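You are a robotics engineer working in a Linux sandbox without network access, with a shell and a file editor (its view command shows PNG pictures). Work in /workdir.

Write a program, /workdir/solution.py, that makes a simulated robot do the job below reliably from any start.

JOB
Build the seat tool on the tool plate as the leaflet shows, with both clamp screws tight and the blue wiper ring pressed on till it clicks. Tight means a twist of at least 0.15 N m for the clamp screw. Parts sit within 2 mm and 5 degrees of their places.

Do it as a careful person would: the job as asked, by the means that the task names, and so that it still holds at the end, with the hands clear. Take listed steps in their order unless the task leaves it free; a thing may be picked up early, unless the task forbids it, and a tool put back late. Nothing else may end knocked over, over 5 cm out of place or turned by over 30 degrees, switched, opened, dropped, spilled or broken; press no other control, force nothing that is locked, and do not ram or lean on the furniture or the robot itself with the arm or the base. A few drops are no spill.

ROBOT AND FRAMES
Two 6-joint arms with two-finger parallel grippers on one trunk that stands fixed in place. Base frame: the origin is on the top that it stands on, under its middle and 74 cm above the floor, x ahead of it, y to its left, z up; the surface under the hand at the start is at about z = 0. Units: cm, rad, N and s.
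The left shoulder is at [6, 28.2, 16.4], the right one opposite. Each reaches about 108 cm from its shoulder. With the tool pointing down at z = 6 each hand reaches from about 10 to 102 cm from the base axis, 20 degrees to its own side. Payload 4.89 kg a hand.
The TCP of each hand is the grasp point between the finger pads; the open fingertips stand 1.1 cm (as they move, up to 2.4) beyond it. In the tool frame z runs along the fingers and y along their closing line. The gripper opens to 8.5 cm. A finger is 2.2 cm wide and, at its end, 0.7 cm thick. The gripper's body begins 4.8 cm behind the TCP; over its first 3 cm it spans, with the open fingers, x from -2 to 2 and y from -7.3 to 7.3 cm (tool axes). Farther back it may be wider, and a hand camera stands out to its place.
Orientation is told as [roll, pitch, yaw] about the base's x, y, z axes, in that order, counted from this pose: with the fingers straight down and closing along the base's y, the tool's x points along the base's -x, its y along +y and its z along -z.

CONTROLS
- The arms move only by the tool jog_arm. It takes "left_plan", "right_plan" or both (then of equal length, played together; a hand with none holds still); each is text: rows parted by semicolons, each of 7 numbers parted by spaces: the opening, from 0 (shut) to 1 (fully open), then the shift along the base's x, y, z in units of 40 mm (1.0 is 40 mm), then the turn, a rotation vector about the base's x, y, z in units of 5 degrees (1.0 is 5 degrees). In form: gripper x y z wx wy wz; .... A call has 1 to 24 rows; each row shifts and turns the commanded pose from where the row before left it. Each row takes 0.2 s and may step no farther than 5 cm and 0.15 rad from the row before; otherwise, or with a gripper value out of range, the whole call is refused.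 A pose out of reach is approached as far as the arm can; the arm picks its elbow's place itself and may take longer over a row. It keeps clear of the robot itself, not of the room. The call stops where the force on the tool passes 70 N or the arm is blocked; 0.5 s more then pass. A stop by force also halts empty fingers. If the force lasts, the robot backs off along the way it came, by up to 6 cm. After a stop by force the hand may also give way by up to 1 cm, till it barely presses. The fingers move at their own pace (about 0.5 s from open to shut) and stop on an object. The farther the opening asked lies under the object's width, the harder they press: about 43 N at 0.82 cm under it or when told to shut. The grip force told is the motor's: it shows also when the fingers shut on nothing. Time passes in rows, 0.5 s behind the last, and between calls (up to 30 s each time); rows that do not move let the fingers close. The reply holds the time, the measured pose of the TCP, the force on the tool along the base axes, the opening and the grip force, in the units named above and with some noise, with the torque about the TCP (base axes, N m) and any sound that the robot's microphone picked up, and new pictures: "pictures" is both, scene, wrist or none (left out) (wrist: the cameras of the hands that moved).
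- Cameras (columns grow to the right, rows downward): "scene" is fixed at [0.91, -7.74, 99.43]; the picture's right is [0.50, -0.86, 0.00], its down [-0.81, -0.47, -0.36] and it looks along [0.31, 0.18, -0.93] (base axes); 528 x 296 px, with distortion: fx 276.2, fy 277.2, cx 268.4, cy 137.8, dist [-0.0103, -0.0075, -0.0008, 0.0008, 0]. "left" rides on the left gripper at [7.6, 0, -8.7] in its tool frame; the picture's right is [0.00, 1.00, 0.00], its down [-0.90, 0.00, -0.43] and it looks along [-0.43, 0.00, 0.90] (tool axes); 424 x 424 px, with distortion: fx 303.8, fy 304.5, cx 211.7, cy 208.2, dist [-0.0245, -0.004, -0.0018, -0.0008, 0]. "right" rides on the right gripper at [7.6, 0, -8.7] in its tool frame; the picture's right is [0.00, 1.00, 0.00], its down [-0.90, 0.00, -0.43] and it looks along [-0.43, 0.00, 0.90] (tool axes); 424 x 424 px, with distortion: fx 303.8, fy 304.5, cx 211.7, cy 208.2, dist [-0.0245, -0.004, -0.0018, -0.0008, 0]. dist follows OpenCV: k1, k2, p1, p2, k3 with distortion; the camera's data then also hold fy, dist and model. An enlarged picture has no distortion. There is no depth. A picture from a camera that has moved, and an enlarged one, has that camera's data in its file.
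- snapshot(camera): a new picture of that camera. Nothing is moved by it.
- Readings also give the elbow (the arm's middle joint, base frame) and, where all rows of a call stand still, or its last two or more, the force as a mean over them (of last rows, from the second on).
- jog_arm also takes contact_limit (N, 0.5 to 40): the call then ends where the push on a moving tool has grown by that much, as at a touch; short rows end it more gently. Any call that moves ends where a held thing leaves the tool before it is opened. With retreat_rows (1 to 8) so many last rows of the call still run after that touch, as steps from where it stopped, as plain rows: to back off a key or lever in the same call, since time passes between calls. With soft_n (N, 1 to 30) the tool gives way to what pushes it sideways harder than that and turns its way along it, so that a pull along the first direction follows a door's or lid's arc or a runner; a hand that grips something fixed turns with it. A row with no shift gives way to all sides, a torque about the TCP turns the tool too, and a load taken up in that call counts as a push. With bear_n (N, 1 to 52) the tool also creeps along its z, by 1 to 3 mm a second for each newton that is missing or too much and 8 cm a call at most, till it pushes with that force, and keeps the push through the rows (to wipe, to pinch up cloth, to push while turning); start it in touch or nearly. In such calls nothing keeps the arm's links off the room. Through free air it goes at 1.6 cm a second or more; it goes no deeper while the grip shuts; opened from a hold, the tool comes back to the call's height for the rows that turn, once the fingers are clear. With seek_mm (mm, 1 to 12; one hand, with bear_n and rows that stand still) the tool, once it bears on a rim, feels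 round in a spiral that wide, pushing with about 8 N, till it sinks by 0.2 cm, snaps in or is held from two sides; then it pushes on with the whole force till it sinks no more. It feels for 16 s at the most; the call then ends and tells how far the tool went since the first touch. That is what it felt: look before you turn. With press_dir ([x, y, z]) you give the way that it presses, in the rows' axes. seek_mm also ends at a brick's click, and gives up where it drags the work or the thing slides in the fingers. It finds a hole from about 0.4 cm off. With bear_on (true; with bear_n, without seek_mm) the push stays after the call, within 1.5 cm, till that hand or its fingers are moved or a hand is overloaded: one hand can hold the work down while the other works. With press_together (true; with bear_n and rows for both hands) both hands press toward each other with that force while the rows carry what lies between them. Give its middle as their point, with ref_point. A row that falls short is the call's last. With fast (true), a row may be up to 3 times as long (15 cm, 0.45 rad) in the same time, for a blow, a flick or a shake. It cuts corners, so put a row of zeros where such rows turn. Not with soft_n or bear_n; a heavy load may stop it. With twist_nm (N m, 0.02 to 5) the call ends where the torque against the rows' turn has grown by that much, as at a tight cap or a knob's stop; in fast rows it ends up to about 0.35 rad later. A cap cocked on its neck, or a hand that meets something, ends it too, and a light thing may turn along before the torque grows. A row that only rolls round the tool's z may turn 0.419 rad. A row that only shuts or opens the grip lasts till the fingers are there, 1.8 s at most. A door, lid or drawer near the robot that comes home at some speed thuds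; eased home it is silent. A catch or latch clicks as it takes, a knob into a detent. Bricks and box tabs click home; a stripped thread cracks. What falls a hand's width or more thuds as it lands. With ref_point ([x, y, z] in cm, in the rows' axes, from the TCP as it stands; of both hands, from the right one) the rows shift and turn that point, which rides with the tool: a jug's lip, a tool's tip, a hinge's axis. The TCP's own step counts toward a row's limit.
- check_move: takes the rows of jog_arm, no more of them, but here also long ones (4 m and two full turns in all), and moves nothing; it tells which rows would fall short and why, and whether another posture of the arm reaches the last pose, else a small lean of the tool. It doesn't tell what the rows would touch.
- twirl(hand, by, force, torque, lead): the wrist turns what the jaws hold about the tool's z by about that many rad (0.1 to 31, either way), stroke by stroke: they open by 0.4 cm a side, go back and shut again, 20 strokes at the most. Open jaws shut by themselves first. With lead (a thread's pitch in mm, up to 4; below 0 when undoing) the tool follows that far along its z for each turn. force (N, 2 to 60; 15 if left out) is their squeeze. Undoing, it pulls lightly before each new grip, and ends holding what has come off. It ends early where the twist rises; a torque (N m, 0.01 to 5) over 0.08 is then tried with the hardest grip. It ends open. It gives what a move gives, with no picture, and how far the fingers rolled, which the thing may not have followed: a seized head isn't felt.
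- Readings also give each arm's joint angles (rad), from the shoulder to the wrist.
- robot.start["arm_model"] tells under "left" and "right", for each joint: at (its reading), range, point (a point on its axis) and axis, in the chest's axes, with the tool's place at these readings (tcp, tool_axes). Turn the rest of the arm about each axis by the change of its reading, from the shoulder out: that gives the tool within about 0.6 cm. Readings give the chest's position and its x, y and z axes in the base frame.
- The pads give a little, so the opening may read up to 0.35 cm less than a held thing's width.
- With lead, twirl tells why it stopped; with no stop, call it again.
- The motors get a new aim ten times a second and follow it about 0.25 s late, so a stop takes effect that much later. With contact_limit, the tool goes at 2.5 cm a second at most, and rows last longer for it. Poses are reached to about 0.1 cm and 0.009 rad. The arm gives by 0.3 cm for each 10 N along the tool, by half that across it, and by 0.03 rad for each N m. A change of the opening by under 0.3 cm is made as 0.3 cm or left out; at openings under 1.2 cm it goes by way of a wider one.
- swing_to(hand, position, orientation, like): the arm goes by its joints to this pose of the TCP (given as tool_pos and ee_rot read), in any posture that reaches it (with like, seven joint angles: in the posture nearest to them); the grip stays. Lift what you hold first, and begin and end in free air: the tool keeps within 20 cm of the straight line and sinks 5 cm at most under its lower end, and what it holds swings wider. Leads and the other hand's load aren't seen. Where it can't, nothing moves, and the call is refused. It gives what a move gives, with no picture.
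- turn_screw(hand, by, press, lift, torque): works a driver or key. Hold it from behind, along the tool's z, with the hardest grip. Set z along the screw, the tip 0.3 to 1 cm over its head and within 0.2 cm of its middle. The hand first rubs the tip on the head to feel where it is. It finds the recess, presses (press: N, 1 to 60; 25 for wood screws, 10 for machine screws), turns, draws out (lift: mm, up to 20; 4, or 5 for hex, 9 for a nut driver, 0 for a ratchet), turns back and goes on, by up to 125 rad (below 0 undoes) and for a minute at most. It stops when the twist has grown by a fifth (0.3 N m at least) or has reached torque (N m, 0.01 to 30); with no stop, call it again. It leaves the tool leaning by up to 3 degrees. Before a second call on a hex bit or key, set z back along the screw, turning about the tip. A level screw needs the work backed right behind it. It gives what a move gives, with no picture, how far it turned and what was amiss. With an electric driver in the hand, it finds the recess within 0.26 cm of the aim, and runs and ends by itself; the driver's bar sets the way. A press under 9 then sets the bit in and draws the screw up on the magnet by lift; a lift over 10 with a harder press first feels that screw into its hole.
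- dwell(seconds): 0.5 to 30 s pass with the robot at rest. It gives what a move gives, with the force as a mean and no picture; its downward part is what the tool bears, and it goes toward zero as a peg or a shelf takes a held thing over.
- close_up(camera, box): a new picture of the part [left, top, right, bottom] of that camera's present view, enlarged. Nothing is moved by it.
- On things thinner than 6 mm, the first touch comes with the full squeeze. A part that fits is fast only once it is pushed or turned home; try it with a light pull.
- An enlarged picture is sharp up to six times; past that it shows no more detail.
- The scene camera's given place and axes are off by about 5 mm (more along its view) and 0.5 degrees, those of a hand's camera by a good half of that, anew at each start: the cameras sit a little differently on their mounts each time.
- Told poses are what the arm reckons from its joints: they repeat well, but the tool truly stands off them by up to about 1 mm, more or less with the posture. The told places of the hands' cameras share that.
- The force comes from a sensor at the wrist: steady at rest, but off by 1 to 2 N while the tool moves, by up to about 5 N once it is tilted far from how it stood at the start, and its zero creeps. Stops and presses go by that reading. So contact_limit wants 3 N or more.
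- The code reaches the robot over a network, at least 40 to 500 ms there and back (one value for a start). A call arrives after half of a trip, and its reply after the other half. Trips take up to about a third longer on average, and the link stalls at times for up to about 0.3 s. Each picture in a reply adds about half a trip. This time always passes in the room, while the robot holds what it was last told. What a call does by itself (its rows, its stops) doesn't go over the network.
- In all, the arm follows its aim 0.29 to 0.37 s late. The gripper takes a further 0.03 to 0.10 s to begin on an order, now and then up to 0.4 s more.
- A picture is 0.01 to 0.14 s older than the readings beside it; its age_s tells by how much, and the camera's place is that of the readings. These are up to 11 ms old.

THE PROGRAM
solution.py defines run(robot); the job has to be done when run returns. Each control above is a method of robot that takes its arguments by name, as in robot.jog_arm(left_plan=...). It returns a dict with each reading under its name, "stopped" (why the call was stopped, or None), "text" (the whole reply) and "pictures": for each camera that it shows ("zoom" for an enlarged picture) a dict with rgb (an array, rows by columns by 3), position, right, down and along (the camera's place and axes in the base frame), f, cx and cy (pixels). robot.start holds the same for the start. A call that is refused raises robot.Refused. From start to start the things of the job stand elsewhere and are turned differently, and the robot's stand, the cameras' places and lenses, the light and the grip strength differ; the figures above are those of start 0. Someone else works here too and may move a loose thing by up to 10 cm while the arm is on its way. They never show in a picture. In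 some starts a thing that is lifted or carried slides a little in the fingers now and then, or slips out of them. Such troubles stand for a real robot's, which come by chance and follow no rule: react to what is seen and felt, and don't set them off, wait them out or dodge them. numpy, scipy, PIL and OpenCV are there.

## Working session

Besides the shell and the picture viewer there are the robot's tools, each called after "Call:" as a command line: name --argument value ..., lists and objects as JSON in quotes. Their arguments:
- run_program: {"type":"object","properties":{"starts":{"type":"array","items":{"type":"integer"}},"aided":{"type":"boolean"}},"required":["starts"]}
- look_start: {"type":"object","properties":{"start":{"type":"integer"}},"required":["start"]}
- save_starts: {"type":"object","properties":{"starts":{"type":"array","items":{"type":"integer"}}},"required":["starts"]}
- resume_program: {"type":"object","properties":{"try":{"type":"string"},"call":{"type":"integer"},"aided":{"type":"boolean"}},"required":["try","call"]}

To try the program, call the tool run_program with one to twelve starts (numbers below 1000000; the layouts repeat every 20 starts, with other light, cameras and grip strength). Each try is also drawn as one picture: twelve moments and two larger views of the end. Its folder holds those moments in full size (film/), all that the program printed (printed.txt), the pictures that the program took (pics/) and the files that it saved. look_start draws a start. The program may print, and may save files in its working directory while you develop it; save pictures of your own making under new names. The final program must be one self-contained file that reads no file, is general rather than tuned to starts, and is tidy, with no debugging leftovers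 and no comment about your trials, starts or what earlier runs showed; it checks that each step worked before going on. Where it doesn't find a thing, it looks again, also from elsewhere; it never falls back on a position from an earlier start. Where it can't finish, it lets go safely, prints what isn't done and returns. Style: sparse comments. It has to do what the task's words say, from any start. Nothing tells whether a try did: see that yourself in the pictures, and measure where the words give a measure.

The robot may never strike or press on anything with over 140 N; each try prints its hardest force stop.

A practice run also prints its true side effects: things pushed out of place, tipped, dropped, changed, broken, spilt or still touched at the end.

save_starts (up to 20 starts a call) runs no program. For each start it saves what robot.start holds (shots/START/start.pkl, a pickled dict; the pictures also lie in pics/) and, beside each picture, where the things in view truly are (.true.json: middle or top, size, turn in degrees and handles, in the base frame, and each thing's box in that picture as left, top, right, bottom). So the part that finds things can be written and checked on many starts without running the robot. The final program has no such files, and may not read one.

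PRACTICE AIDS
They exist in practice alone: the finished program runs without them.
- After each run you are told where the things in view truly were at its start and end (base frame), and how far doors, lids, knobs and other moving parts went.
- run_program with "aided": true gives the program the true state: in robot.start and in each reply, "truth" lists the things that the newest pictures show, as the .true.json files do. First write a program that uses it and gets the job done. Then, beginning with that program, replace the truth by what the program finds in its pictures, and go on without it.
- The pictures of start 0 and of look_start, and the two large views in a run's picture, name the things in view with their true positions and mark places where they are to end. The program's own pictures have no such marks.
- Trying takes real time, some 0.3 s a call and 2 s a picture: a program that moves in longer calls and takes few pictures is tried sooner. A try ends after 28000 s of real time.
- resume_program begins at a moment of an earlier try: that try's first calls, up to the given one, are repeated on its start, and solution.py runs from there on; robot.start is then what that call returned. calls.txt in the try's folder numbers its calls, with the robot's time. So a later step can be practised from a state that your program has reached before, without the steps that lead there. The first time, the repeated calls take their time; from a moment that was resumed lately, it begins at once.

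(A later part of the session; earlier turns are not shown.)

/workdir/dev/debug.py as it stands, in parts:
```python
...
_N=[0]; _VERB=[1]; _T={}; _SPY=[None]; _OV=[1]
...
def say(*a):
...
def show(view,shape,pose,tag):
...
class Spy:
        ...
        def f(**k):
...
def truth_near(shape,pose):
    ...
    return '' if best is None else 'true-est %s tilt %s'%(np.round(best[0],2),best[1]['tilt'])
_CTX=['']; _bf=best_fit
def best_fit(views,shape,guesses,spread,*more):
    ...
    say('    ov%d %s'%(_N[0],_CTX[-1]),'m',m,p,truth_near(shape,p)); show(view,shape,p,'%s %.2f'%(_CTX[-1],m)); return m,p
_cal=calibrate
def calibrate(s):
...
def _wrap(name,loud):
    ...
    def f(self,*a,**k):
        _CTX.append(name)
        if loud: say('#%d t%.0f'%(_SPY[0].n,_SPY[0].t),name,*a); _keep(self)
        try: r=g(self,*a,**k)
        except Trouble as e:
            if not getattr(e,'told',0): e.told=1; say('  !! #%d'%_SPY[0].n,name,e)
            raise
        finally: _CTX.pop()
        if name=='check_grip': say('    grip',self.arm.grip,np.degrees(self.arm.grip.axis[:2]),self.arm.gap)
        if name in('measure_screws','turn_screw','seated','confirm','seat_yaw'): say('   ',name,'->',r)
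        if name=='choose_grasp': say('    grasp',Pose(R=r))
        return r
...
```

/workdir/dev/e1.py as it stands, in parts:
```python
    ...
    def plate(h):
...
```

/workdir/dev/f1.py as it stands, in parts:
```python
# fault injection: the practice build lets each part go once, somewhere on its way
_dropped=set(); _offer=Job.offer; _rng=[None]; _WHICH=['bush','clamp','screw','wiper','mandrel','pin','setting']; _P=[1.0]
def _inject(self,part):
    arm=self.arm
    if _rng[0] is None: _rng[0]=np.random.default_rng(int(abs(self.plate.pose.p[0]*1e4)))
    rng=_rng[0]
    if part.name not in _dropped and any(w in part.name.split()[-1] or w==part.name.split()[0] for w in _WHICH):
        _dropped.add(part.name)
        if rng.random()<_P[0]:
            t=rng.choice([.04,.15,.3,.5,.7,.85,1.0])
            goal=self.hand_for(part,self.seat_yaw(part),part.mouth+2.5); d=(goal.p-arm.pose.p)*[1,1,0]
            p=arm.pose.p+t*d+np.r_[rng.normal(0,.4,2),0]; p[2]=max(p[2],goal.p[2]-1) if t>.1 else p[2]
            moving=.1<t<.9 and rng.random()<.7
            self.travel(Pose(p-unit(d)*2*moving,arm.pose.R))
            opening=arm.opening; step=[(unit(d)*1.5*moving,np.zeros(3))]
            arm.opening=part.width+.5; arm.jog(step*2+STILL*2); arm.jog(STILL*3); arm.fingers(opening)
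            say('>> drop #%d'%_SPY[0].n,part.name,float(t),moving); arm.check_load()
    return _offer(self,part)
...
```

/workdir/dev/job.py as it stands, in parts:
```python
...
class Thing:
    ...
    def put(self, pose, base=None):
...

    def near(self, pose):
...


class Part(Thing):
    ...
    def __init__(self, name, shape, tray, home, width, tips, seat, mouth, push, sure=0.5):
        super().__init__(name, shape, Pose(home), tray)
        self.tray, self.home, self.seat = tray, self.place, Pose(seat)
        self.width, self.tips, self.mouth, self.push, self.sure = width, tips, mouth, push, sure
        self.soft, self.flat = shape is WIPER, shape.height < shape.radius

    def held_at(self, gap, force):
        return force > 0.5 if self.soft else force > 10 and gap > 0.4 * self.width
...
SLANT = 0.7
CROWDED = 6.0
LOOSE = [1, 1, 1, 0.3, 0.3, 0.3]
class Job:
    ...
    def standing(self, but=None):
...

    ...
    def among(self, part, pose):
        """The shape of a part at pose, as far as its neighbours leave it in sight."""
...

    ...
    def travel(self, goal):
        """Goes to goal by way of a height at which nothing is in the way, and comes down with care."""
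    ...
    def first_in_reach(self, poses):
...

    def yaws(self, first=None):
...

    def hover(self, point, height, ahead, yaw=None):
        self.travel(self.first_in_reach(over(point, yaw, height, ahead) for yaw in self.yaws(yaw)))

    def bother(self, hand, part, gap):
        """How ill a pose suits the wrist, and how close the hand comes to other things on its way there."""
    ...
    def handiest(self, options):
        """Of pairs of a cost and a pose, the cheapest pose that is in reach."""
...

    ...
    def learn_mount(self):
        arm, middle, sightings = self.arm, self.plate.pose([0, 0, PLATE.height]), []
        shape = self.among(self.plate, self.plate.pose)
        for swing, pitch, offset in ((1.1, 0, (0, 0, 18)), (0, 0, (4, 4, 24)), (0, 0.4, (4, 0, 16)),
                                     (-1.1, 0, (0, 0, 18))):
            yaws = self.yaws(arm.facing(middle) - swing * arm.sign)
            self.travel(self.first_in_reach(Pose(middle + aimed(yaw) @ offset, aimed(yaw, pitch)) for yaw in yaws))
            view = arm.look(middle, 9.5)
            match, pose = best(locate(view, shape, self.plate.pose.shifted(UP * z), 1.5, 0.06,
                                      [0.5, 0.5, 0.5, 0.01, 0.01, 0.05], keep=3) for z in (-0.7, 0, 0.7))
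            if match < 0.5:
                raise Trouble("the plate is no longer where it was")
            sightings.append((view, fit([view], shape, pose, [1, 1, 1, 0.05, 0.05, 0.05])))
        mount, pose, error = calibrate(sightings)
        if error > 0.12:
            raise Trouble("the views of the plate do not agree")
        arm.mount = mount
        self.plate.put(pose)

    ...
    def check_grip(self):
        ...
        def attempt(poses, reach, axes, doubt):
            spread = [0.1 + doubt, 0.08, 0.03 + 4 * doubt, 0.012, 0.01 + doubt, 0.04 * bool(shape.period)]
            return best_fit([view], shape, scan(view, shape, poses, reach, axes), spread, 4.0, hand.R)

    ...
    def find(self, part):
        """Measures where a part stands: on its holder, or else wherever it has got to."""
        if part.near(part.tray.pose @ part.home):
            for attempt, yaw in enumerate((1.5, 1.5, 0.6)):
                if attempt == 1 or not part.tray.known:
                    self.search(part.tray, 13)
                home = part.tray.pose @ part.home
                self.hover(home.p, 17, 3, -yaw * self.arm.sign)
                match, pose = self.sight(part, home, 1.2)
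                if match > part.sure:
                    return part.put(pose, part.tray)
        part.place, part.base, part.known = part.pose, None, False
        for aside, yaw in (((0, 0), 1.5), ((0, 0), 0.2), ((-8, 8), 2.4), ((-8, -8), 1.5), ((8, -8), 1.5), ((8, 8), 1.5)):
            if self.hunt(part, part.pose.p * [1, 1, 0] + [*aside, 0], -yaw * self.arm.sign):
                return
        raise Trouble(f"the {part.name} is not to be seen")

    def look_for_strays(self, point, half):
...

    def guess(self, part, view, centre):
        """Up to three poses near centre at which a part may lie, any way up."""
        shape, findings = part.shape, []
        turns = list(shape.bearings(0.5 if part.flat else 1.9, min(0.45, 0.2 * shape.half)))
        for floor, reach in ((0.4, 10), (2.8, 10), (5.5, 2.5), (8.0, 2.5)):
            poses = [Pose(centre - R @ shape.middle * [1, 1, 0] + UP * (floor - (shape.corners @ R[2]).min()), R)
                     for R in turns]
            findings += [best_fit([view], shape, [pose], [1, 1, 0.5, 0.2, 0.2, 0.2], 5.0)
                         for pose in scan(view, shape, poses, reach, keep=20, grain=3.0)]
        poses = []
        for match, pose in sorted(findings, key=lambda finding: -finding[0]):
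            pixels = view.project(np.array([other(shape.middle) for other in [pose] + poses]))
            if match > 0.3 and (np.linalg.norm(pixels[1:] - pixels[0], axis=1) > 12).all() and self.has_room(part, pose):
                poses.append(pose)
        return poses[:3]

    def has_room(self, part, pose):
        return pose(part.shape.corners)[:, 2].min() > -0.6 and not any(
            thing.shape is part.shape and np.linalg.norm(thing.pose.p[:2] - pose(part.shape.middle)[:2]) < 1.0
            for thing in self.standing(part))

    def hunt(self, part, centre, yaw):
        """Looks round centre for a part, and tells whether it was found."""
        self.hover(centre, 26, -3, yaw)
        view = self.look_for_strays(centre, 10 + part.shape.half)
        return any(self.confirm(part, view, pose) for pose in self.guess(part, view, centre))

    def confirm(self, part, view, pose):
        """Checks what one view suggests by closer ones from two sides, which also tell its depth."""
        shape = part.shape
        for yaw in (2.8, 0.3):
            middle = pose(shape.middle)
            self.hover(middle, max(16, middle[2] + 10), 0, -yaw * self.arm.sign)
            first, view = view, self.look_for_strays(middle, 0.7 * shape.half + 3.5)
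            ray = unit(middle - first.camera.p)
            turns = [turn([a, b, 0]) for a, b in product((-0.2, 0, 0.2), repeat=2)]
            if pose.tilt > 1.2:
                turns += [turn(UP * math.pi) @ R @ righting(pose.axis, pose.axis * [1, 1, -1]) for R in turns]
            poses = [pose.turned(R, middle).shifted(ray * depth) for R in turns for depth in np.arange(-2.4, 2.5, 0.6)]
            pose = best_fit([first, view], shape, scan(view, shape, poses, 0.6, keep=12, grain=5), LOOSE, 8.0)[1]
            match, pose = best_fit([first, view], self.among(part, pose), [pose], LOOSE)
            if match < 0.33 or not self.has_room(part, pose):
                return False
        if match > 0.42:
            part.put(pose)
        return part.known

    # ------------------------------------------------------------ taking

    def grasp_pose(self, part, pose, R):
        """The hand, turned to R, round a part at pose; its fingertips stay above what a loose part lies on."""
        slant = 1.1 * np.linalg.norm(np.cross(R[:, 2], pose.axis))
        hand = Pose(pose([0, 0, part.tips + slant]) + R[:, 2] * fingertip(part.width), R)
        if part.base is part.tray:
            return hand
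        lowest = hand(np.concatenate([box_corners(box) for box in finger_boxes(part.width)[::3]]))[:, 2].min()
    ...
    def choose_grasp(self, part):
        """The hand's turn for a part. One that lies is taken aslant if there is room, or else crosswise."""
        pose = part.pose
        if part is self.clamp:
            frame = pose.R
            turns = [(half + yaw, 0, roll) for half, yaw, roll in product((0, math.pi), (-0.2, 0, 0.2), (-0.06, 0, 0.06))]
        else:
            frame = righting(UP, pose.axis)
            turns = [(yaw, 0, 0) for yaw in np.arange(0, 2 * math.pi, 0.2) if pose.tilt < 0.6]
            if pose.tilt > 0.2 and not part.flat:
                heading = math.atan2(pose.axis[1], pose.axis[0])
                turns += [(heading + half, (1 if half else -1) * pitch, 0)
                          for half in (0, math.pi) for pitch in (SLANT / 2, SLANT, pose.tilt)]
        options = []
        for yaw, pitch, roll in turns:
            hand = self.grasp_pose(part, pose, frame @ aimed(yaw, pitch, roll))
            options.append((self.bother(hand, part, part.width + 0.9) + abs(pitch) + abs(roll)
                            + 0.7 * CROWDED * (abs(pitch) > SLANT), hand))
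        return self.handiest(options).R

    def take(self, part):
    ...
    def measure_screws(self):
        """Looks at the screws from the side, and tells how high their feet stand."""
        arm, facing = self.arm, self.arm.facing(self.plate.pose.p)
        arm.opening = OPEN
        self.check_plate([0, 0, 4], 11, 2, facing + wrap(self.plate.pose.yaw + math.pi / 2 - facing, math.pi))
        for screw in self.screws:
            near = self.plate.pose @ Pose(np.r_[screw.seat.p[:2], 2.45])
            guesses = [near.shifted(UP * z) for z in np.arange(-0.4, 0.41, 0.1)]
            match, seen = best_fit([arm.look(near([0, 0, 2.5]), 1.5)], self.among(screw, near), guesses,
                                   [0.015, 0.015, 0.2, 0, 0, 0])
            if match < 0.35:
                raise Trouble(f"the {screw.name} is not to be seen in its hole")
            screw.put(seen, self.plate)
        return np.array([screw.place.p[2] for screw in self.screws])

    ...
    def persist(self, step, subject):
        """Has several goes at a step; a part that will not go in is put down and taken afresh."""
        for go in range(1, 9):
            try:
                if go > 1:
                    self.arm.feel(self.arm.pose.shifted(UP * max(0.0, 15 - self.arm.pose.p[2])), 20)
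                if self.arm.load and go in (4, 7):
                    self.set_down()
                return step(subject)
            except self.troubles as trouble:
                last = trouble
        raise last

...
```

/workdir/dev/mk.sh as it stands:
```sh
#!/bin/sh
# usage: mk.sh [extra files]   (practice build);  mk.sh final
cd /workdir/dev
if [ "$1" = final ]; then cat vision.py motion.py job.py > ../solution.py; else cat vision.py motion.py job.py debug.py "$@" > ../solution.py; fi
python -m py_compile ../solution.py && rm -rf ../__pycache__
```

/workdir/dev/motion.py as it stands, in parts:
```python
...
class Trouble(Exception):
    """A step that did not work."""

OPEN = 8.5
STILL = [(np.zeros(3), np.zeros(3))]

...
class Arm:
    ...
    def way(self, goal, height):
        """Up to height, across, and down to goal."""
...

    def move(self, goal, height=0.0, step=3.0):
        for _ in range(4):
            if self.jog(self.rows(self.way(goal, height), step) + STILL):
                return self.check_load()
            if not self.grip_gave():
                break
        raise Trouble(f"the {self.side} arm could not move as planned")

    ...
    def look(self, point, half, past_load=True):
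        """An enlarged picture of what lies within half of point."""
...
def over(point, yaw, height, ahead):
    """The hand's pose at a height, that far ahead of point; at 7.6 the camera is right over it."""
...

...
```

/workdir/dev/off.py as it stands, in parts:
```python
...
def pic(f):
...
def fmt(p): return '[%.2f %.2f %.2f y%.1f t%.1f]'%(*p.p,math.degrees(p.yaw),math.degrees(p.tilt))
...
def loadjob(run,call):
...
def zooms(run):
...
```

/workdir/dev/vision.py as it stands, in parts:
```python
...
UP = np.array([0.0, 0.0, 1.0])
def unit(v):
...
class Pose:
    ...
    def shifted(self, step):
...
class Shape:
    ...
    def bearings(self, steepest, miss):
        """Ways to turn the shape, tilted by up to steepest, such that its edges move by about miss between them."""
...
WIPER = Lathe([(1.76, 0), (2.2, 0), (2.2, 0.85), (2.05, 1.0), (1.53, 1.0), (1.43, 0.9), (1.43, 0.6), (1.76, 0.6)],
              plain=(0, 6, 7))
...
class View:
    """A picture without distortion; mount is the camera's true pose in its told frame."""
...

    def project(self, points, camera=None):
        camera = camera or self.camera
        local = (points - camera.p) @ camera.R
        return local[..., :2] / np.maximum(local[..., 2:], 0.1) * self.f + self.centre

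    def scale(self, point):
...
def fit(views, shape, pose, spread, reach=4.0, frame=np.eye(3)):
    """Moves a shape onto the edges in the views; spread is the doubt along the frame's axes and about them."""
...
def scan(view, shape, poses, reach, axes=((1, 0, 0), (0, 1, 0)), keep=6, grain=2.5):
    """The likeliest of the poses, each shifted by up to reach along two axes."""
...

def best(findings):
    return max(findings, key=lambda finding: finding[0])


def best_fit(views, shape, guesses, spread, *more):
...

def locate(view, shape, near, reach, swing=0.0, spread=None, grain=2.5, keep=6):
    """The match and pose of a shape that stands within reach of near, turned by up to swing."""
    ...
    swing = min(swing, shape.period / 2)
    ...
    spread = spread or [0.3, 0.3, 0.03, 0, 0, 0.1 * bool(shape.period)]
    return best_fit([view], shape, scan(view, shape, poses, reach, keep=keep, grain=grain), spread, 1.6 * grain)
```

View /workdir/v.png

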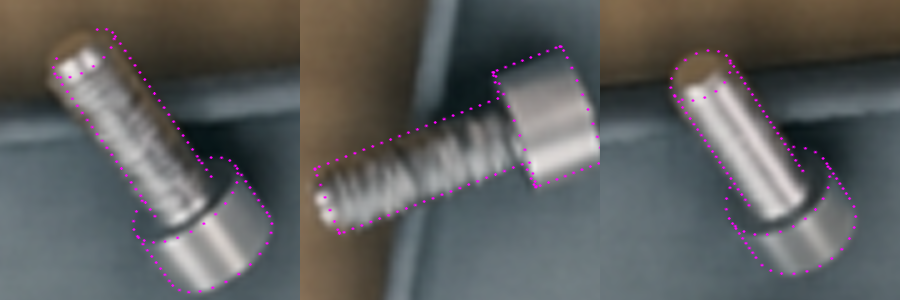

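```bash
cd /workdir; python - <<'EOF'
v=open('dev/vision.py').read()
v=v.replace('''    def project(self, points, camera=None):''','''    def busy_spots(self, size, count):
        """The rays to the places, size pixels wide, with most strong edges that run more than one way."""
        strength = np.linalg.norm(self.field, axis=2)
        total, aligned = (cv2.GaussianBlur(layer, (0, 0), size / 2)
                          for layer in (strength ** 8, self.field * strength[..., None] ** 7))
        busy = total - np.linalg.norm(aligned, axis=2)
        peaks = sorted(np.argwhere(busy == maximum_filter(busy, round(size))), key=lambda peak: -busy[tuple(peak)])
        return [self.camera.R @ np.r_[(peak[::-1] - self.centre) / self.f, 1] for peak in peaks[:count]]

    def at_height(self, ray, z):
        return self.camera.p + ray * (z - self.camera.p[2]) / ray[2]

    def project(self, points, camera=None):''')
open('dev/vision.py','w').write(v)
j=open('dev/job.py').read()
i=j.index("    def guess("); k=j.index("    def has_room")
j=j[:i]+'''    def guess(self, part, view, ray):
        """The match and pose of a part that lies, any way up, somewhere along a ray of the view."""
        shape, findings = part.shape, []
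        miss = min(0.45, 0.2 * shape.half)
        turns = list(shape.bearings(0.5 if part.flat else 1.9, miss))
        for floor in (0.4, 2.8, 6.5):
            poses = []
            for R in turns:
                middle = R @ shape.middle
                poses.append(Pose(view.at_height(ray, floor + middle[2] - (shape.corners @ R[2]).min()) - middle, R))
            grain = 0.4 * miss * view.scale(poses[0].p)
            guesses = scan(view, shape, poses, 0.5 + 0.8 * shape.half, keep=12, grain=grain)
            findings.append(best_fit([view], shape, guesses, [1, 1, 0.5, 0.2, 0.2, 0.2], 1.5 * grain))
        return best(findings)

'''+j[k:]
i=j.index("        view = self.look_for_strays(centre, 10"); k=j.index("    def confirm(")
j=j[:i]+'''        half, findings = part.shape.half, []
        wide = self.look_for_strays(centre, 10 + half)
        for ray in wide.busy_spots(half * wide.scale(centre), 5):
            view = self.look_for_strays(wide.at_height(ray, 1.5), 1.5 * half + 1.5)
            findings.append((*self.guess(part, view, ray), view))
        return any(self.confirm(part, view, pose) for match, pose, view in sorted(findings, key=lambda found: -found[0])[:3]
                   if match > 0.3 and self.has_room(part, pose))

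'''+j[k:]
open('dev/job.py','w').write(j)
EOF
cat > /tmp/t.py <<'EOF'
exec(open('/workdir/dev/off.py').read())
def bench(run,call,part,true,ids):
    j=loadjob(run,call); p=part(j)
    for i in ids:
        d=pic(f'/workdir/runs/{run}/pics/{i:03d}_zoom.png')
        j.arm.look=lambda *a: View(d,j.arm.mount)
        v=j.look_for_strays(None,None)
        c=v.at_height(v.camera.R@np.r_[(v.size/2-v.centre)/v.f,1],0)
        rays=v.busy_spots(p.shape.half*v.scale(c),5)
        print(run,i,[round(float(np.linalg.norm(v.at_height(r,true[2])-true)),1) for r in rays])
        t=time.time(); r=min(rays,key=lambda r:np.linalg.norm(v.at_height(r,true[2])-true)); m,q=j.guess(p,v,r); print('   %.0fs %.2f'%(time.time()-t,m),fmt(q),np.round(q(p.shape.middle)-true,1))
def wide(run): return [int(f.split('/')[-1].split('_')[0]) for f,d in zooms(run) if 34<d['position'][2]<36]
bench('028_start1',188,lambda j:j.screws[0],(23.7,18.7,1.4),[223,236,278])
bench('028_start3',52,lambda j:j.bush,(27.8,15.2,2.3),[69,81,103])
print(wide('028_start2')[:5],wide('028_start4'))
bench('028_start2',120,lambda j:j.clamp,(28.45,9.9,1.9),wide('028_start2')[2:3])
bench('028_start4',474,lambda j:j.wiper,(23.1,-22.7,1.6),wide('028_start4')[-3:-2])
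EOF
python /tmp/t.py
```

```text
028_start1 223 [1.1, 5.2, 3.8, 11.4, 7.3]
   1s 0.43 [23.27 16.43 6.43 y0.3 t14.0] [-0.6 -2.6  6.5]
028_start1 236 [1.1, 5.2, 3.4, 6.8, 5.2]
   1s 0.41 [21.56 18.16 6.62 y-0.2 t20.8] [-2.7 -0.6  6.6]
028_start1 278 [1.1, 5.5, 16.3, 21.3, 7.7]
   1s 0.40 [23.51 17.78 2.89 y0.3 t35.4] [ 0.1 -1.7  2.7]
028_start3 69 [1.9, 3.0, 8.9, 14.5, 21.5]
   2s 0.60 [27.82 17.64 2.76 y-0.5 t102.7] [ 0.1  0.  -0.1]
028_start3 81 [1.5, 9.4, 20.2, 10.6, 11.3]
   2s 0.66 [27.83 17.66 2.75 y2.1 t102.8] [ 0.1  0.  -0.1]
028_start3 103 [0.8, 10.8, 13.1, 22.9, 18.4]
   2s 0.60 [27.81 17.61 2.90 y-3.2 t102.5] [ 0.1 -0.   0.1]
[23, 77, 148, 167, 193] [23, 79, 142, 206, 275, 475, 526, 559, 591, 629, 691]
028_start2 148 [5.9, 3.3, 18.8, 19.6, 16.2]
   14s 0.79 [28.33 9.82 1.51 y90.9 t18.0] [ 0.  -0.   0.1]
028_start4 591 [0.8, 8.7, 10.7, 6.2, 8.7]
   0s 0.75 [23.22 -22.97 0.57 y-0.1 t13.4] [ 0.2 -0.2 -0.5]
```

```bash
cd /workdir; python - <<'EOF'
v=open('dev/vision.py').read()
i=v.index("def best(findings)"); k=v.index("def locate(")
v=v[:i]+'''def ranked(findings):
    return sorted(findings, key=lambda finding: -finding[0])


def fits(views, shape, guesses, spread, *more):
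    """The match and pose that each guess leads to, the best first."""
    poses = [fit(views, shape, guess, spread, *more) for guess in guesses]
    return ranked((np.mean([view.match(shape, pose) for view in views]), pose) for pose in poses)


'''+v[k:]
v=v.replace("return best_fit([view], shape, scan(view, shape, poses, reach, keep=keep, grain=grain), spread, 1.6 * grain)","return fits([view], shape, scan(view, shape, poses, reach, keep=keep, grain=grain), spread, 1.6 * grain)[0]")
open('dev/vision.py','w').write(v)
j=open('dev/job.py').read()
j=j.replace('''            match, pose = best(locate(view, shape, self.plate.pose.shifted(UP * z), 1.5, 0.06,
                                      [0.5, 0.5, 0.5, 0.01, 0.01, 0.05], keep=3) for z in (-0.7, 0, 0.7))''','''            match, pose = ranked(locate(view, shape, self.plate.pose.shifted(UP * z), 1.5, 0.06,
                                        [0.5, 0.5, 0.5, 0.01, 0.01, 0.05], keep=3) for z in (-0.7, 0, 0.7))[0]''')
j=j.replace("return best_fit([view], shape, scan(view, shape, poses, reach, axes), spread, 4.0, hand.R)","return fits([view], shape, scan(view, shape, poses, reach, axes), spread, 4.0, hand.R)[0]")
j=j.replace('''            match, seen = best_fit([arm.look(near([0, 0, 2.5]), 1.5)], self.among(screw, near), guesses,
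                                   [0.015, 0.015, 0.2, 0, 0, 0])''','''            view = arm.look(near([0, 0, 2.5]), 1.5)
            match, seen = fits([view], self.among(screw, near), guesses, [0.015, 0.015, 0.2, 0, 0, 0])[0]''')
i=j.index("    def guess("); k=j.index("    # ------------------------------------------------------------ taking")
j=j[:i]+'''    def can_lie(self, part, pose):
        """Whether there is something to bear a part at pose, and no twin of it is known to stand there."""
        middle, others = pose(part.shape.middle), self.standing(part)
        points = np.concatenate([thing.corners for thing in others])
        under = points[np.linalg.norm((points - middle)[:, :2], axis=1) < part.shape.half + 1.5, 2]
        return -0.6 < pose(part.shape.corners)[:, 2].min() < under.max(initial=0) + 0.9 and not any(
            thing.shape is part.shape and np.linalg.norm((thing.pose.p - middle)[:2]) < 1 for thing in others)

    def guesses(self, part, view, ray):
        """The matches and poses of a part that lies, any way up, somewhere along a ray of the view."""
        shape, findings = part.shape, []
        miss = min(0.45, 0.2 * shape.half)
        turns = list(shape.bearings(0.5 if part.flat else 1.9, miss))
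        for floor in (0.4, 2.8, 6.5):
            poses = [Pose(view.at_height(ray, floor - ((shape.corners - shape.middle) @ R[2]).min()) - R @ shape.middle, R)
                     for R in turns]
            if self.can_lie(part, poses[0]):
                grain = 0.4 * miss * view.scale(poses[0].p)
                poses = scan(view, shape, poses, 0.5 + shape.half, keep=16, grain=grain)
                findings += fits([view], shape, poses, [1, 1, 0.5, 0.2, 0.2, 0.2], 1.5 * grain)
        return ranked(finding for finding in findings if finding[0] > 0.25)[:16]

    def hunt(self, part, centre, yaw):
        """Looks round centre for a part, and tells whether it was found."""
        self.hover(centre, 26, -3, yaw)
        half, leads = part.shape.half, []
        wide = self.look_for_strays(centre, 10 + half)
        for ray in wide.busy_spots(half * wide.scale(centre), 5):
            view = self.look_for_strays(wide.at_height(ray, 1.5), 1.6 * half + 1.5)
            findings = self.guesses(part, view, ray)
            if findings:
                leads.append((findings[0][0], view, findings))
        return any(self.confirm(part, view, findings) for _, view, findings in ranked(leads)[:3])

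    def confirm(self, part, view, findings):
        """Checks what one view suggests by closer ones from two sides, which also tell its depth."""
        shape = part.shape
        for yaw in (2.8, 0.3):
            middle = findings[0][1](shape.middle)
            self.hover(middle, max(16, middle[2] + 10), 0, -yaw * self.arm.sign)
            views = [view, self.look_for_strays(middle, 0.7 * shape.half + 3.5)]
            ray, view = unit(middle - view.camera.p), views[1]
            poses = [pose.shifted(ray * depth) for _, pose in findings for depth in np.arange(-2.4, 2.5, 0.6)]
            findings = fits(views, shape, scan(view, shape, poses, 0.6, keep=30, grain=5), LOOSE, 8.0)
            findings = ranked(fits(views, self.among(part, pose), [pose], LOOSE)[0]
                              for _, pose in findings[:10] if self.can_lie(part, pose))
            if not findings or findings[0][0] < 0.3:
                return False
        if findings[0][0] > 0.38:
            part.put(findings[0][1])
        return part.known

'''+j[k:]
open('dev/job.py','w').write(j)
d=open('dev/debug.py').read()
i=d.index("_CTX=['']"); k=d.index("_cal=calibrate")
d=d[:i]+'''_CTX=['']; _bf=fits
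def fits(views,shape,guesses,spread,*more):
    r=_bf(views,shape,guesses,spread,*more); view=views[-1]
    if not r: return r
    m,p=r[0]
    if _CTX[-1]=='hunt' and m<.3 or _CTX[-1]=='confirm' and len(guesses)==1: return r
    say('    ov%d %s'%(_N[0],_CTX[-1]),'m',m,p,truth_near(shape,p)); show(view,shape,p,'%s %.2f'%(_CTX[-1],m)); return r
'''+d[k:]
d=d.replace("        if name=='choose_grasp'","        if name=='confirm' and r: say('    found',a[0].pose,truth_near(a[0].shape,a[0].pose))\n        if name=='choose_grasp'")
open('dev/debug.py','w').write(d)
EOF
grep -n "best\b\|best_fit\|best(" dev/vision.py dev/job.py dev/motion.py
```

```text
dev/vision.py:377:        best = np.arange(len(pixels)), peaks.argmax(1)
dev/vision.py:378:        bend = np.minimum(before[best] - 2 * here[best] + after[best], -1e-6)
dev/vision.py:379:        offset = steps[best[1]] + 0.25 * np.clip((before[best] - after[best]) / bend, -1, 1)
dev/vision.py:380:        weight = (peaks[best] > 0) * here[best] ** 2 / (here[best] ** 2 + self.faint ** 2)
dev/vision.py:467:    """The match and pose that each guess leads to, the best first."""
```

```bash
cd /workdir; python - <<'EOF'
j=open('dev/job.py').read()
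j=j.replace('''        self.soft, self.flat = shape is WIPER, shape.height < shape.radius
''','''        self.soft, self.flat = shape is WIPER, shape.height < shape.radius
        self.best_match, self.grasps = 0.0, []
''')
j=j.replace('''                if match > part.sure:
                    return part.put(pose, part.tray)''','''                if match > max(part.sure, 0.8 * part.best_match):
                    part.best_match = max(match, part.best_match)
                    return part.put(pose, part.tray)''')
j=j.replace('''            options.append((self.bother(hand, part, part.width + 0.9) + abs(pitch) + abs(roll)
                            + 0.7 * CROWDED * (abs(pitch) > SLANT), hand))
        return self.handiest(options).R
''','''            tried = sum(abs(R[:, 1] @ hand.R[:, 1]) > 0.97 for R in part.grasps if part.base is None)
            options.append((self.bother(hand, part, part.width + 0.9) + abs(pitch) + 3 * abs(hand.R[2, 1])
                            + 0.7 * CROWDED * (abs(pitch) > SLANT) + 0.7 * tried, hand))
        part.grasps.append(self.handiest(options).R)
        return part.grasps[-1]
''')
j=j.replace('''        self.travel(self.first_in_reach(over(point, yaw, height, ahead) for yaw in self.yaws(yaw)))
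''','''        poses = (over(point, yaw, height, ahead) for yaw in self.yaws(yaw))
        try:
            self.travel(self.first_in_reach(poses))
        except Blocked:
            self.travel(self.first_in_reach(poses))
''')
j=j.replace("for go in range(1, 9):","for go in range(1, 8):").replace("go in (4, 7)","go in (4, 6)")
open('dev/job.py','w').write(j)
m=open('dev/motion.py').read()
m=m.replace('''OPEN = 8.5
''','''class Blocked(Trouble):
    """A move that fell short."""


OPEN = 8.5
''',1).replace('raise Trouble(f"the {self.side} arm could not move as planned")','raise Blocked(f"the {self.side} arm could not move as planned")')
open('dev/motion.py','w').write(m)
f=open('dev/f1.py').read()
f=f.replace("t=rng.choice([.04,.15,.3,.5,.7,.85,1.0])","t=rng.choice(_TS)").replace("_P=[1.0]","_P=[1.0]; _TS=[0,0,.03,.05,.08,.15,.3,.5,.7,.85,1.0]")
f=f.replace("if t>.1 else p[2]","if t>.1 else p[2]+rng.uniform(0,2)")
f+='''_init=Job.__init__
def _init2(self,robot):
    _init(self,robot); self.steps=[s for s in self.steps if s[1] is not None]
Job.__init__=_init2
'''
open('dev/f1.py','w').write(f)
EOF
dev/mk.sh f1.py
```

```text
(no output)
```

Call:
run_program --starts '[1,3,4,5]' --aided true

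```text
start 1: the program ran to its end; ended at 813 s after 481 calls; force stops 0; side effects: none; picture: runs/029_start1/film.png
truly, at the start (base frame, cm): tool plate middle [17.5, 8.2, 1.4], turned 169.0 degrees; bronze guide bush middle [28.3, 22.9, 3.0], turned -87.0 degrees; oval clamp middle [20.9, 30.4, 1.8], turned -87.0 degrees; seat mandrel middle [27.8, -10.5, 4.4], turned -78.0 degrees; pilot pin middle [29.5, -18.3, 3.6], turned -78.0 degrees; brass setting ring middle [22.9, -19.7, 1.6], turned -78.0 degrees; blue wiper ring middle [21.2, -11.9, 1.0], turned -78.0 degrees; seat tool leaflet middle [51.8, -5.8, 13.3], turned -78.0 degrees; yellow hex key middle [28.1, 32.5, 6.2], turned -87.0 degrees; mandrel tray middle [25.4, -15.1, 1.0], turned -78.0 degrees
truly, at the end (base frame, cm): tool plate middle [17.5, 8.2, 1.4], turned 169.0 degrees; bronze guide bush middle [17.5, 8.1, 3.3], turned 93.0 degrees; oval clamp middle [17.5, 8.1, 3.8], turned -11.0 degrees; seat mandrel middle [27.8, -10.5, 4.4], turned -78.0 degrees; pilot pin middle [29.5, -18.3, 3.6], turned -78.0 degrees; brass setting ring middle [22.9, -19.7, 1.6], turned -78.0 degrees; clamp screw middle [29.5, -2.1, 0.5], turned 171.0 degrees; blue wiper ring middle [21.2, -11.9, 1.0], turned -78.0 degrees; seat tool leaflet middle [51.8, -5.8, 13.3], turned -78.0 degrees; mandrel tray middle [25.4, -15.1, 1.0], turned -78.0 degrees; yellow hex key middle [28.2, 32.5, 6.2], turned -86.0 degrees; bush tray middle [24.4, 27.9, 2.4], turned -87.0 degrees
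>> drop #50 guide bush 0.00 False
  !! #50 insert the guide bush is not in the fingers
>> drop #143 oval clamp 1.00 False
  !! #143 insert the oval clamp is not in the fingers
>> drop #213 first clamp screw 0.00 False
  !! #213 insert the first clamp screw is not in the fingers
  !! #254 take the first clamp screw is not in the fingers
  !! #294 take the fingers have missed the first clamp screw
  !! #333 take the fingers have missed the first clamp screw
  !! #368 take the fingers have missed the first clamp screw
  !! #411 take the fingers have missed the first clamp screw
  !! #480 take the fingers have missed the first clamp screw
Trouble: the fingers have missed the first clamp screw
Not done: fitting the first clamp screw, fitting the second clamp screw, fitting the wiper ring, fitting the seat mandrel, fitting the pilot pin, fitting the setting ring
END #481 t813 cpu 183

start 3: the program ran to its end; ended at 981 s after 587 calls; force stops 0; side effects: none; picture: runs/029_start3/film.png
truly, at the start (base frame, cm): tool plate middle [22.2, 3.0, 1.4], turned -31.0 degrees; bronze guide bush middle [28.3, 25.3, 3.0], turned -88.0 degrees; oval clamp middle [21.1, 33.1, 1.8], turned -88.0 degrees; seat mandrel middle [28.3, -13.3, 4.4], turned -82.0 degrees; pilot pin middle [29.4, -21.3, 3.6], turned -82.0 degrees; brass setting ring middle [22.7, -22.2, 1.6], turned -82.0 degrees; blue wiper ring middle [21.6, -14.2, 1.0], turned -82.0 degrees; yellow hex key middle [28.4, 35.0, 6.2], turned -88.0 degrees; seat tool leaflet middle [51.6, 15.5, 13.3], turned -92.0 degrees; bush tray middle [24.5, 30.4, 2.4], turned -88.0 degrees; mandrel tray middle [25.5, -17.8, 1.0], turned -82.0 degrees
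truly, at the end (base frame, cm): tool plate middle [22.2, 3.0, 1.4], turned -31.0 degrees; bronze guide bush middle [22.2, 3.0, 3.3], turned -98.0 degrees; oval clamp middle [22.2, 3.1, 3.8], turned -31.0 degrees; seat mandrel middle [28.3, -13.3, 4.4], turned -82.0 degrees; pilot pin middle [29.4, -21.3, 3.6], turned -82.0 degrees; brass setting ring middle [22.7, -22.2, 1.6], turned -82.0 degrees; clamp screw middle [39.0, 14.2, 0.5], turned -136.0 degrees; blue wiper ring middle [21.6, -14.2, 1.0], turned -82.0 degrees; seat tool leaflet middle [52.3, 15.1, 13.3], turned -91.0 degrees; yellow hex key middle [28.8, 35.3, 6.2], turned -90.0 degrees; bush tray middle [24.8, 30.9, 2.4], turned -90.0 degrees; mandrel tray middle [25.5, -17.8, 1.0], turned -82.0 degrees
>> drop #50 guide bush 0.50 False
  !! #50 insert the guide bush is not in the fingers
>> drop #115 oval clamp 0.15 False
  !! #115 insert the oval clamp is not in the fingers
>> drop #172 first clamp screw 0.05 False
  !! #172 insert the first clamp screw is not in the fingers
  !! #213 take the first clamp screw is not in the fingers
  !! #298 take the fingers have missed the first clamp screw
  !! #385 take the fingers have missed the first clamp screw
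  !! #418 take the fingers have missed the first clamp screw
  !! #495 take the fingers have missed the first clamp screw
  !! #586 take the fingers have missed the first clamp screw
Trouble: the fingers have missed the first clamp screw
Not done: fitting the first clamp screw, fitting the second clamp screw, fitting the wiper ring, fitting the seat mandrel, fitting the pilot pin, fitting the setting ring
END #587 t981 cpu 182

start 4: the program ran to its end; ended at 548 s after 347 calls; force stops 0; side effects: none; picture: runs/029_start4/film.png
truly, at the start (base frame, cm): tool plate middle [25.4, -8.4, 1.4], turned -169.0 degrees; bronze guide bush middle [28.6, 10.8, 3.0], turned -90.0 degrees; oval clamp middle [21.6, 18.8, 1.8], turned -90.0 degrees; seat mandrel middle [29.2, -23.8, 4.4], turned -93.0 degrees; pilot pin middle [28.8, -31.8, 3.6], turned -93.0 degrees; brass setting ring middle [22.0, -31.4, 1.6], turned -93.0 degrees; clamp screw middle [23.8, 10.8, 2.0], turned -90.0 degrees; clamp screw middle [20.2, 10.8, 2.0], turned -90.0 degrees; blue wiper ring middle [22.4, -23.5, 1.0], turned -93.0 degrees; seat tool leaflet middle [51.9, -0.2, 13.3], turned -95.0 degrees; yellow hex key middle [29.0, 20.4, 6.2], turned -90.0 degrees; bush tray middle [25.0, 16.0, 2.4], turned -90.0 degrees
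truly, at the end (base frame, cm): tool plate middle [25.4, -8.4, 1.4], turned -169.0 degrees; bronze guide bush middle [25.4, -8.4, 3.3], turned -69.0 degrees; oval clamp middle [25.4, -8.4, 3.8], turned -169.0 degrees; seat mandrel middle [29.2, -23.8, 4.4], turned -93.0 degrees; pilot pin middle [28.8, -31.8, 3.6], turned -93.0 degrees; brass setting ring middle [22.0, -31.4, 1.6], turned -93.0 degrees; clamp screw middle [27.3, 9.5, 1.0], turned 54.0 degrees; clamp screw middle [20.7, 10.9, 2.0], turned -91.0 degrees; blue wiper ring middle [22.4, -23.5, 1.0], turned -93.0 degrees; yellow hex key middle [29.8, 20.3, 6.2], turned -71.0 degrees; bush tray middle [25.6, 16.0, 2.4], turned -91.0 degrees; seat tool leaflet middle [51.9, -0.2, 13.3], turned -95.0 degrees
>> drop #45 guide bush 0.05 False
  !! #45 insert the guide bush is not in the fingers
>> drop #129 oval clamp 0.00 False
  !! #129 insert the oval clamp is not in the fingers
>> drop #201 first clamp screw 0.08 False
  !! #201 insert the first clamp screw is not in the fingers
  !! #234 take something is in the way of the first clamp screw
  !! #253 take something is in the way of the right hand
  !! #274 take something is in the way of the first clamp screw
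  !! #295 take something is in the way of the first clamp screw
  !! #322 take something is in the way of the first clamp screw
  !! #346 take something is in the way of the first clamp screw
Trouble: something is in the way of the first clamp screw
Not done: fitting the first clamp screw, fitting the second clamp screw, fitting the wiper ring, fitting the seat mandrel, fitting the pilot pin, fitting the setting ring
END #347 t548 cpu 153

start 5: the program ran to its end; ended at 132 s after 78 calls; force stops 0; side effects: guide bush is still touched; picture: runs/029_start5/film.png
truly, at the start (base frame, cm): tool plate middle [31.4, 1.1, 1.4], turned 88.0 degrees; bronze guide bush middle [33.6, 15.8, 3.0], turned -90.0 degrees; oval clamp middle [26.6, 23.8, 1.8], turned -90.0 degrees; seat mandrel middle [34.3, -19.7, 4.4], turned -111.0 degrees; pilot pin middle [31.3, -27.1, 3.6], turned -111.0 degrees; brass setting ring middle [25.0, -24.6, 1.6], turned -111.0 degrees; clamp screw middle [28.8, 15.8, 2.0], turned -90.0 degrees; clamp screw middle [25.2, 15.8, 2.0], turned -90.0 degrees; blue wiper ring middle [27.9, -17.2, 1.0], turned -111.0 degrees; seat tool leaflet middle [58.0, -10.6, 13.3], turned -88.0 degrees; yellow hex key middle [34.0, 25.4, 6.2], turned -90.0 degrees; mandrel tray middle [29.6, -22.1, 1.0], turned -111.0 degrees; bush tray middle [30.0, 21.0, 2.4], turned -90.0 degrees
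truly, at the end (base frame, cm): tool plate middle [31.4, 1.1, 1.4], turned 88.0 degrees; bronze guide bush middle [35.8, 12.8, 14.4], turned 10.0 degrees; oval clamp middle [26.6, 23.8, 1.8], turned -90.0 degrees; seat mandrel middle [34.3, -19.7, 4.4], turned -111.0 degrees; pilot pin middle [31.3, -27.1, 3.6], turned -111.0 degrees; brass setting ring middle [25.0, -24.6, 1.6], turned -111.0 degrees; clamp screw middle [28.7, 15.8, 2.0], turned -90.0 degrees; clamp screw middle [25.1, 15.8, 2.0], turned -90.0 degrees; blue wiper ring middle [27.9, -17.2, 1.0], turned -111.0 degrees; yellow hex key middle [34.0, 25.4, 6.2], turned -90.0 degrees; bush tray middle [30.0, 21.0, 2.4], turned -90.0 degrees; seat tool leaflet middle [58.0, -10.6, 13.3], turned -88.0 degrees; mandrel tray middle [29.6, -22.1, 1.0], turned -111.0 degrees
>> drop #48 guide bush 0.50 True
  !! #48 insert the guide bush is not in the fingers
  !! #73 set_down there is no room to put down the guide bush
  !! #74 set_down there is no room to put down the guide bush
  !! #75 set_down there is no room to put down the guide bush
  !! #76 set_down there is no room to put down the guide bush
  !! #77 set_down there is no room to put down the guide bush
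  !! #78 set_down there is no room to put down the guide bush
Trouble: there is no room to put down the guide bush
  !! #78 set_down there is no room to put down the guide bush
Trouble: there is no room to put down the guide bush
Not done: fitting the guide bush, fitting the oval clamp, fitting the first clamp screw, fitting the second clamp screw, fitting the wiper ring, fitting the seat mandrel, fitting the pilot pin, fitting the setting ring
END #78 t132 cpu 34
```

```bash
cd /workdir; F='grep -vE "ov[0-9]+ (hunt|confirm|find|search)|confirm ->|install|T#.* (2\.  ?|2\.0)\] turn -8|seat_yaw"'; echo S1; sed -n '/drop #213/,/#333 take/p' runs/029_start1/log.txt | eval $F | cut -c1-170; echo S3;  sed -n '/drop #172/,/#298 take/p' runs/029_start3/log.txt | eval $F | cut -c1-170; echo S4; sed -n '/drop #201/,/#253 take/p' runs/029_start4/log.txt | eval $F | cut -c1-170;  echo S5; sed -n '/drop #48/,/#73 set/p' runs/029_start5/log.txt | eval $F | cut -c1-170
```

```text
S1
>> drop #213 first clamp screw 0.00 False
  !! #213 insert the first clamp screw is not in the fingers
#214 t389 take first clamp screw
#227 t406 hunt first clamp screw [23.91 22.21  0.  ] 1.50
    found [25.71 22.69 0.88 y8.5 t80.7] true-est [-0.08  0.03 -0.12] tilt 81
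    grasp [0.00 0.00 0.00 y136.5 t0.0]
    ov65 take m 0.75 [25.75 22.71 0.88 y8.5 t80.7] true-est [-0.12  0.01 -0.12] tilt 81
        T#253 clamp screw [26.3 21.2  1. ] turn 35.00 tilt 81
      #253 t446 contact_limit=15 [28.04, 20.27, 5.26] F [-0.4, 0.2, 0.3] Mz 0.0 gap 0.0 32.2 stopped in row 5 (right hand): the held thing left the tool 
  !! #254 take the first clamp screw is not in the fingers
#255 t452 take first clamp screw
#268 t469 hunt first clamp screw [25.59 22.52  0.  ] 1.50
    found [25.05 21.83 0.69 y-5.4 t76.6] true-est [-0.05  0.02 -0.03] tilt 81
    grasp [0.00 0.00 0.00 y153.5 t0.0]
    ov76 take m 0.70 [25.09 21.84 0.70 y-5.4 t76.6] true-est [-0.1   0.01 -0.04] tilt 81
        T#293 clamp screw [26.4 21.4  1.1] turn -104.00 tilt 89
        T#294 clamp screw [26.3 21.5  1. ] turn -85.00 tilt 81
  !! #294 take the fingers have missed the first clamp screw
#295 t514 take first clamp screw
#308 t532 hunt first clamp screw [25.09 21.84  0.  ] 1.50
    found [25.08 22.06 0.65 y-0.5 t76.6] true-est [-0.11  0.03  0.  ] tilt 81
    grasp [0.00 0.00 0.00 y155.9 t0.0]
    ov87 take m 0.73 [25.07 22.11 0.66 y-0.5 t76.6] true-est [-0.1  -0.01 -0.01] tilt 81
        T#332 clamp screw [26.4 21.7  1.1] turn -115.00 tilt 89
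        T#333 clamp screw [26.3 21.7  1. ] turn -89.00 tilt 81
  !! #333 take the fingers have missed the first clamp screw
S3
>> drop #172 first clamp screw 0.05 False
  !! #172 insert the first clamp screw is not in the fingers
#173 t321 take first clamp screw
#186 t339 hunt first clamp screw [23.8 24.4  0. ] 1.50
    found [23.68 24.42 0.75 y-7.2 t81.9] true-est [0.   0.02 0.14] tilt 83
    grasp [0.00 0.00 0.00 y-56.7 t41.8]
    ov58 take m 0.63 [23.78 24.41 0.75 y-7.2 t81.9] true-est [-0.1   0.03  0.14] tilt 83
        T#211 bush tray [24.7 30.7  2.4] turn -90.00 tilt 0
        T#211 yellow hex key [28.8 35.2  6.2] turn -89.00 tilt 0
      #212 t382 contact_limit=15 [26.21, 20.72, 4.19] F [1.5, 2.6, 0.5] Mz 0.18 gap 0.0 27.4 stopped in row 4 (right hand): the held thing left the tool 
  !! #213 take the first clamp screw is not in the fingers
#214 t388 take first clamp screw
        T#222 clamp screw [20.1 25.5  2. ] turn -90.00 tilt 0
#228 t411 hunt first clamp screw [23.85 24.34  0.  ] 1.50
    found [23.80 24.79 0.68 y-6.8 t81.5] true-est [-0.02  0.    0.1 ] tilt 81
    grasp [0.00 0.00 0.00 y119.1 t0.0]
    ov70 take m 0.75 [23.75 24.87 0.70 y-6.8 t81.5] true-est [ 0.03 -0.07  0.08] tilt 81
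        T#253 clamp screw [24.5 23.6  1. ] turn -132.00 tilt 82
        T#254 clamp screw [24.4 23.5  2.4] turn -134.00 tilt 82
#254 t451 set_down
        T#257 clamp screw [31.6 12.   4.3] turn 107.00 tilt 81
        T#258 clamp screw [31.7 12.   2.7] turn 107.00 tilt 82
        T#259 clamp screw [31.7 12.   0.5] turn 107.00 tilt 82
      #259 t461 contact_limit=5 [30.05, 11.99, 3.07] F [0.6, 0.5, 0.8] Mz -0.02 gap 1.2 33.7 stopped in row 14 (right hand): touch 
#261 t464 take first clamp screw
#262 t466 hunt first clamp screw [33.17 11.99  0.  ] 1.50
    found [33.23 12.15 0.28 y9.1 t80.6] true-est [-0.05 -0.06 -0.03] tilt 81
    grasp [0.00 0.00 0.00 y179.7 t40.5]
    ov80 take m 0.54 [33.17 12.08 0.28 y9.1 t80.6] true-est [ 0.01  0.01 -0.03] tilt 81
        T#297 clamp screw [33.1 11.3  0.5] turn 101.00 tilt 82
  !! #298 take the fingers have missed the first clamp screw
S4
>> drop #201 first clamp screw 0.08 False
  !! #201 insert the first clamp screw is not in the fingers
#202 t337 take first clamp screw
#215 t352 hunt first clamp screw [24.39  9.42  0.  ] 1.50
    found [27.48 8.06 0.96 y1.4 t76.9] true-est [ 0.03  0.11 -0.31] tilt 81
    grasp [0.00 0.00 0.00 y114.4 t0.0]
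    ov61 take m 0.42 [27.59 8.02 0.96 y1.4 t76.9] true-est [-0.08  0.15 -0.3 ] tilt 81
      #234 t377 contact_limit=8 [26.24, 10.92, 4.49] F [-0.7, -0.5, 1.3] Mz 0.0 gap 2.11 0.7 stopped in row 5 (right hand): touch 
  !! #234 take something is in the way of the first clamp screw
#235 t382 take first clamp screw
#236 t384 hunt first clamp screw [27.59  8.02  0.  ] 1.50
    found [27.57 8.13 0.82 y3.4 t80.2] true-est [-0.06  0.03 -0.08] tilt 81
    grasp [0.00 0.00 0.00 y114.8 t40.1]
        T#253 yellow hex key [29.3 20.3  6.2] turn -83.00 tilt 2
      #253 t408 contact_limit=10 [25.13, 13.31, 7.48] F [-0.9, 0.5, 0.1] Mz -0.04 gap 2.11 0.0 stopped in row 16 (right hand): touch 
  !! #253 take something is in the way of the right hand
S5
>> drop #48 guide bush 0.50 True
  !! #48 insert the guide bush is not in the fingers
#49 t72 take guide bush
#50 t74 hunt guide bush [32.56  6.93  0.  ] 1.50
    found [35.83 10.39 3.36 y-1.9 t99.6] true-est [-0.05 -0.05 -0.05] tilt 99
    grasp [0.00 0.00 0.00 y91.8 t0.0]
    ov19 take m 0.74 [35.81 10.43 3.32 y-1.9 t99.6] true-est [-0.03 -0.09  0.  ] tilt 99
        T#73 bronze guide bush [35.8 12.8  5.2] turn 10.00 tilt 99
#73 t121 set_down
  !! #73 set_down there is no room to put down the guide bush
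```

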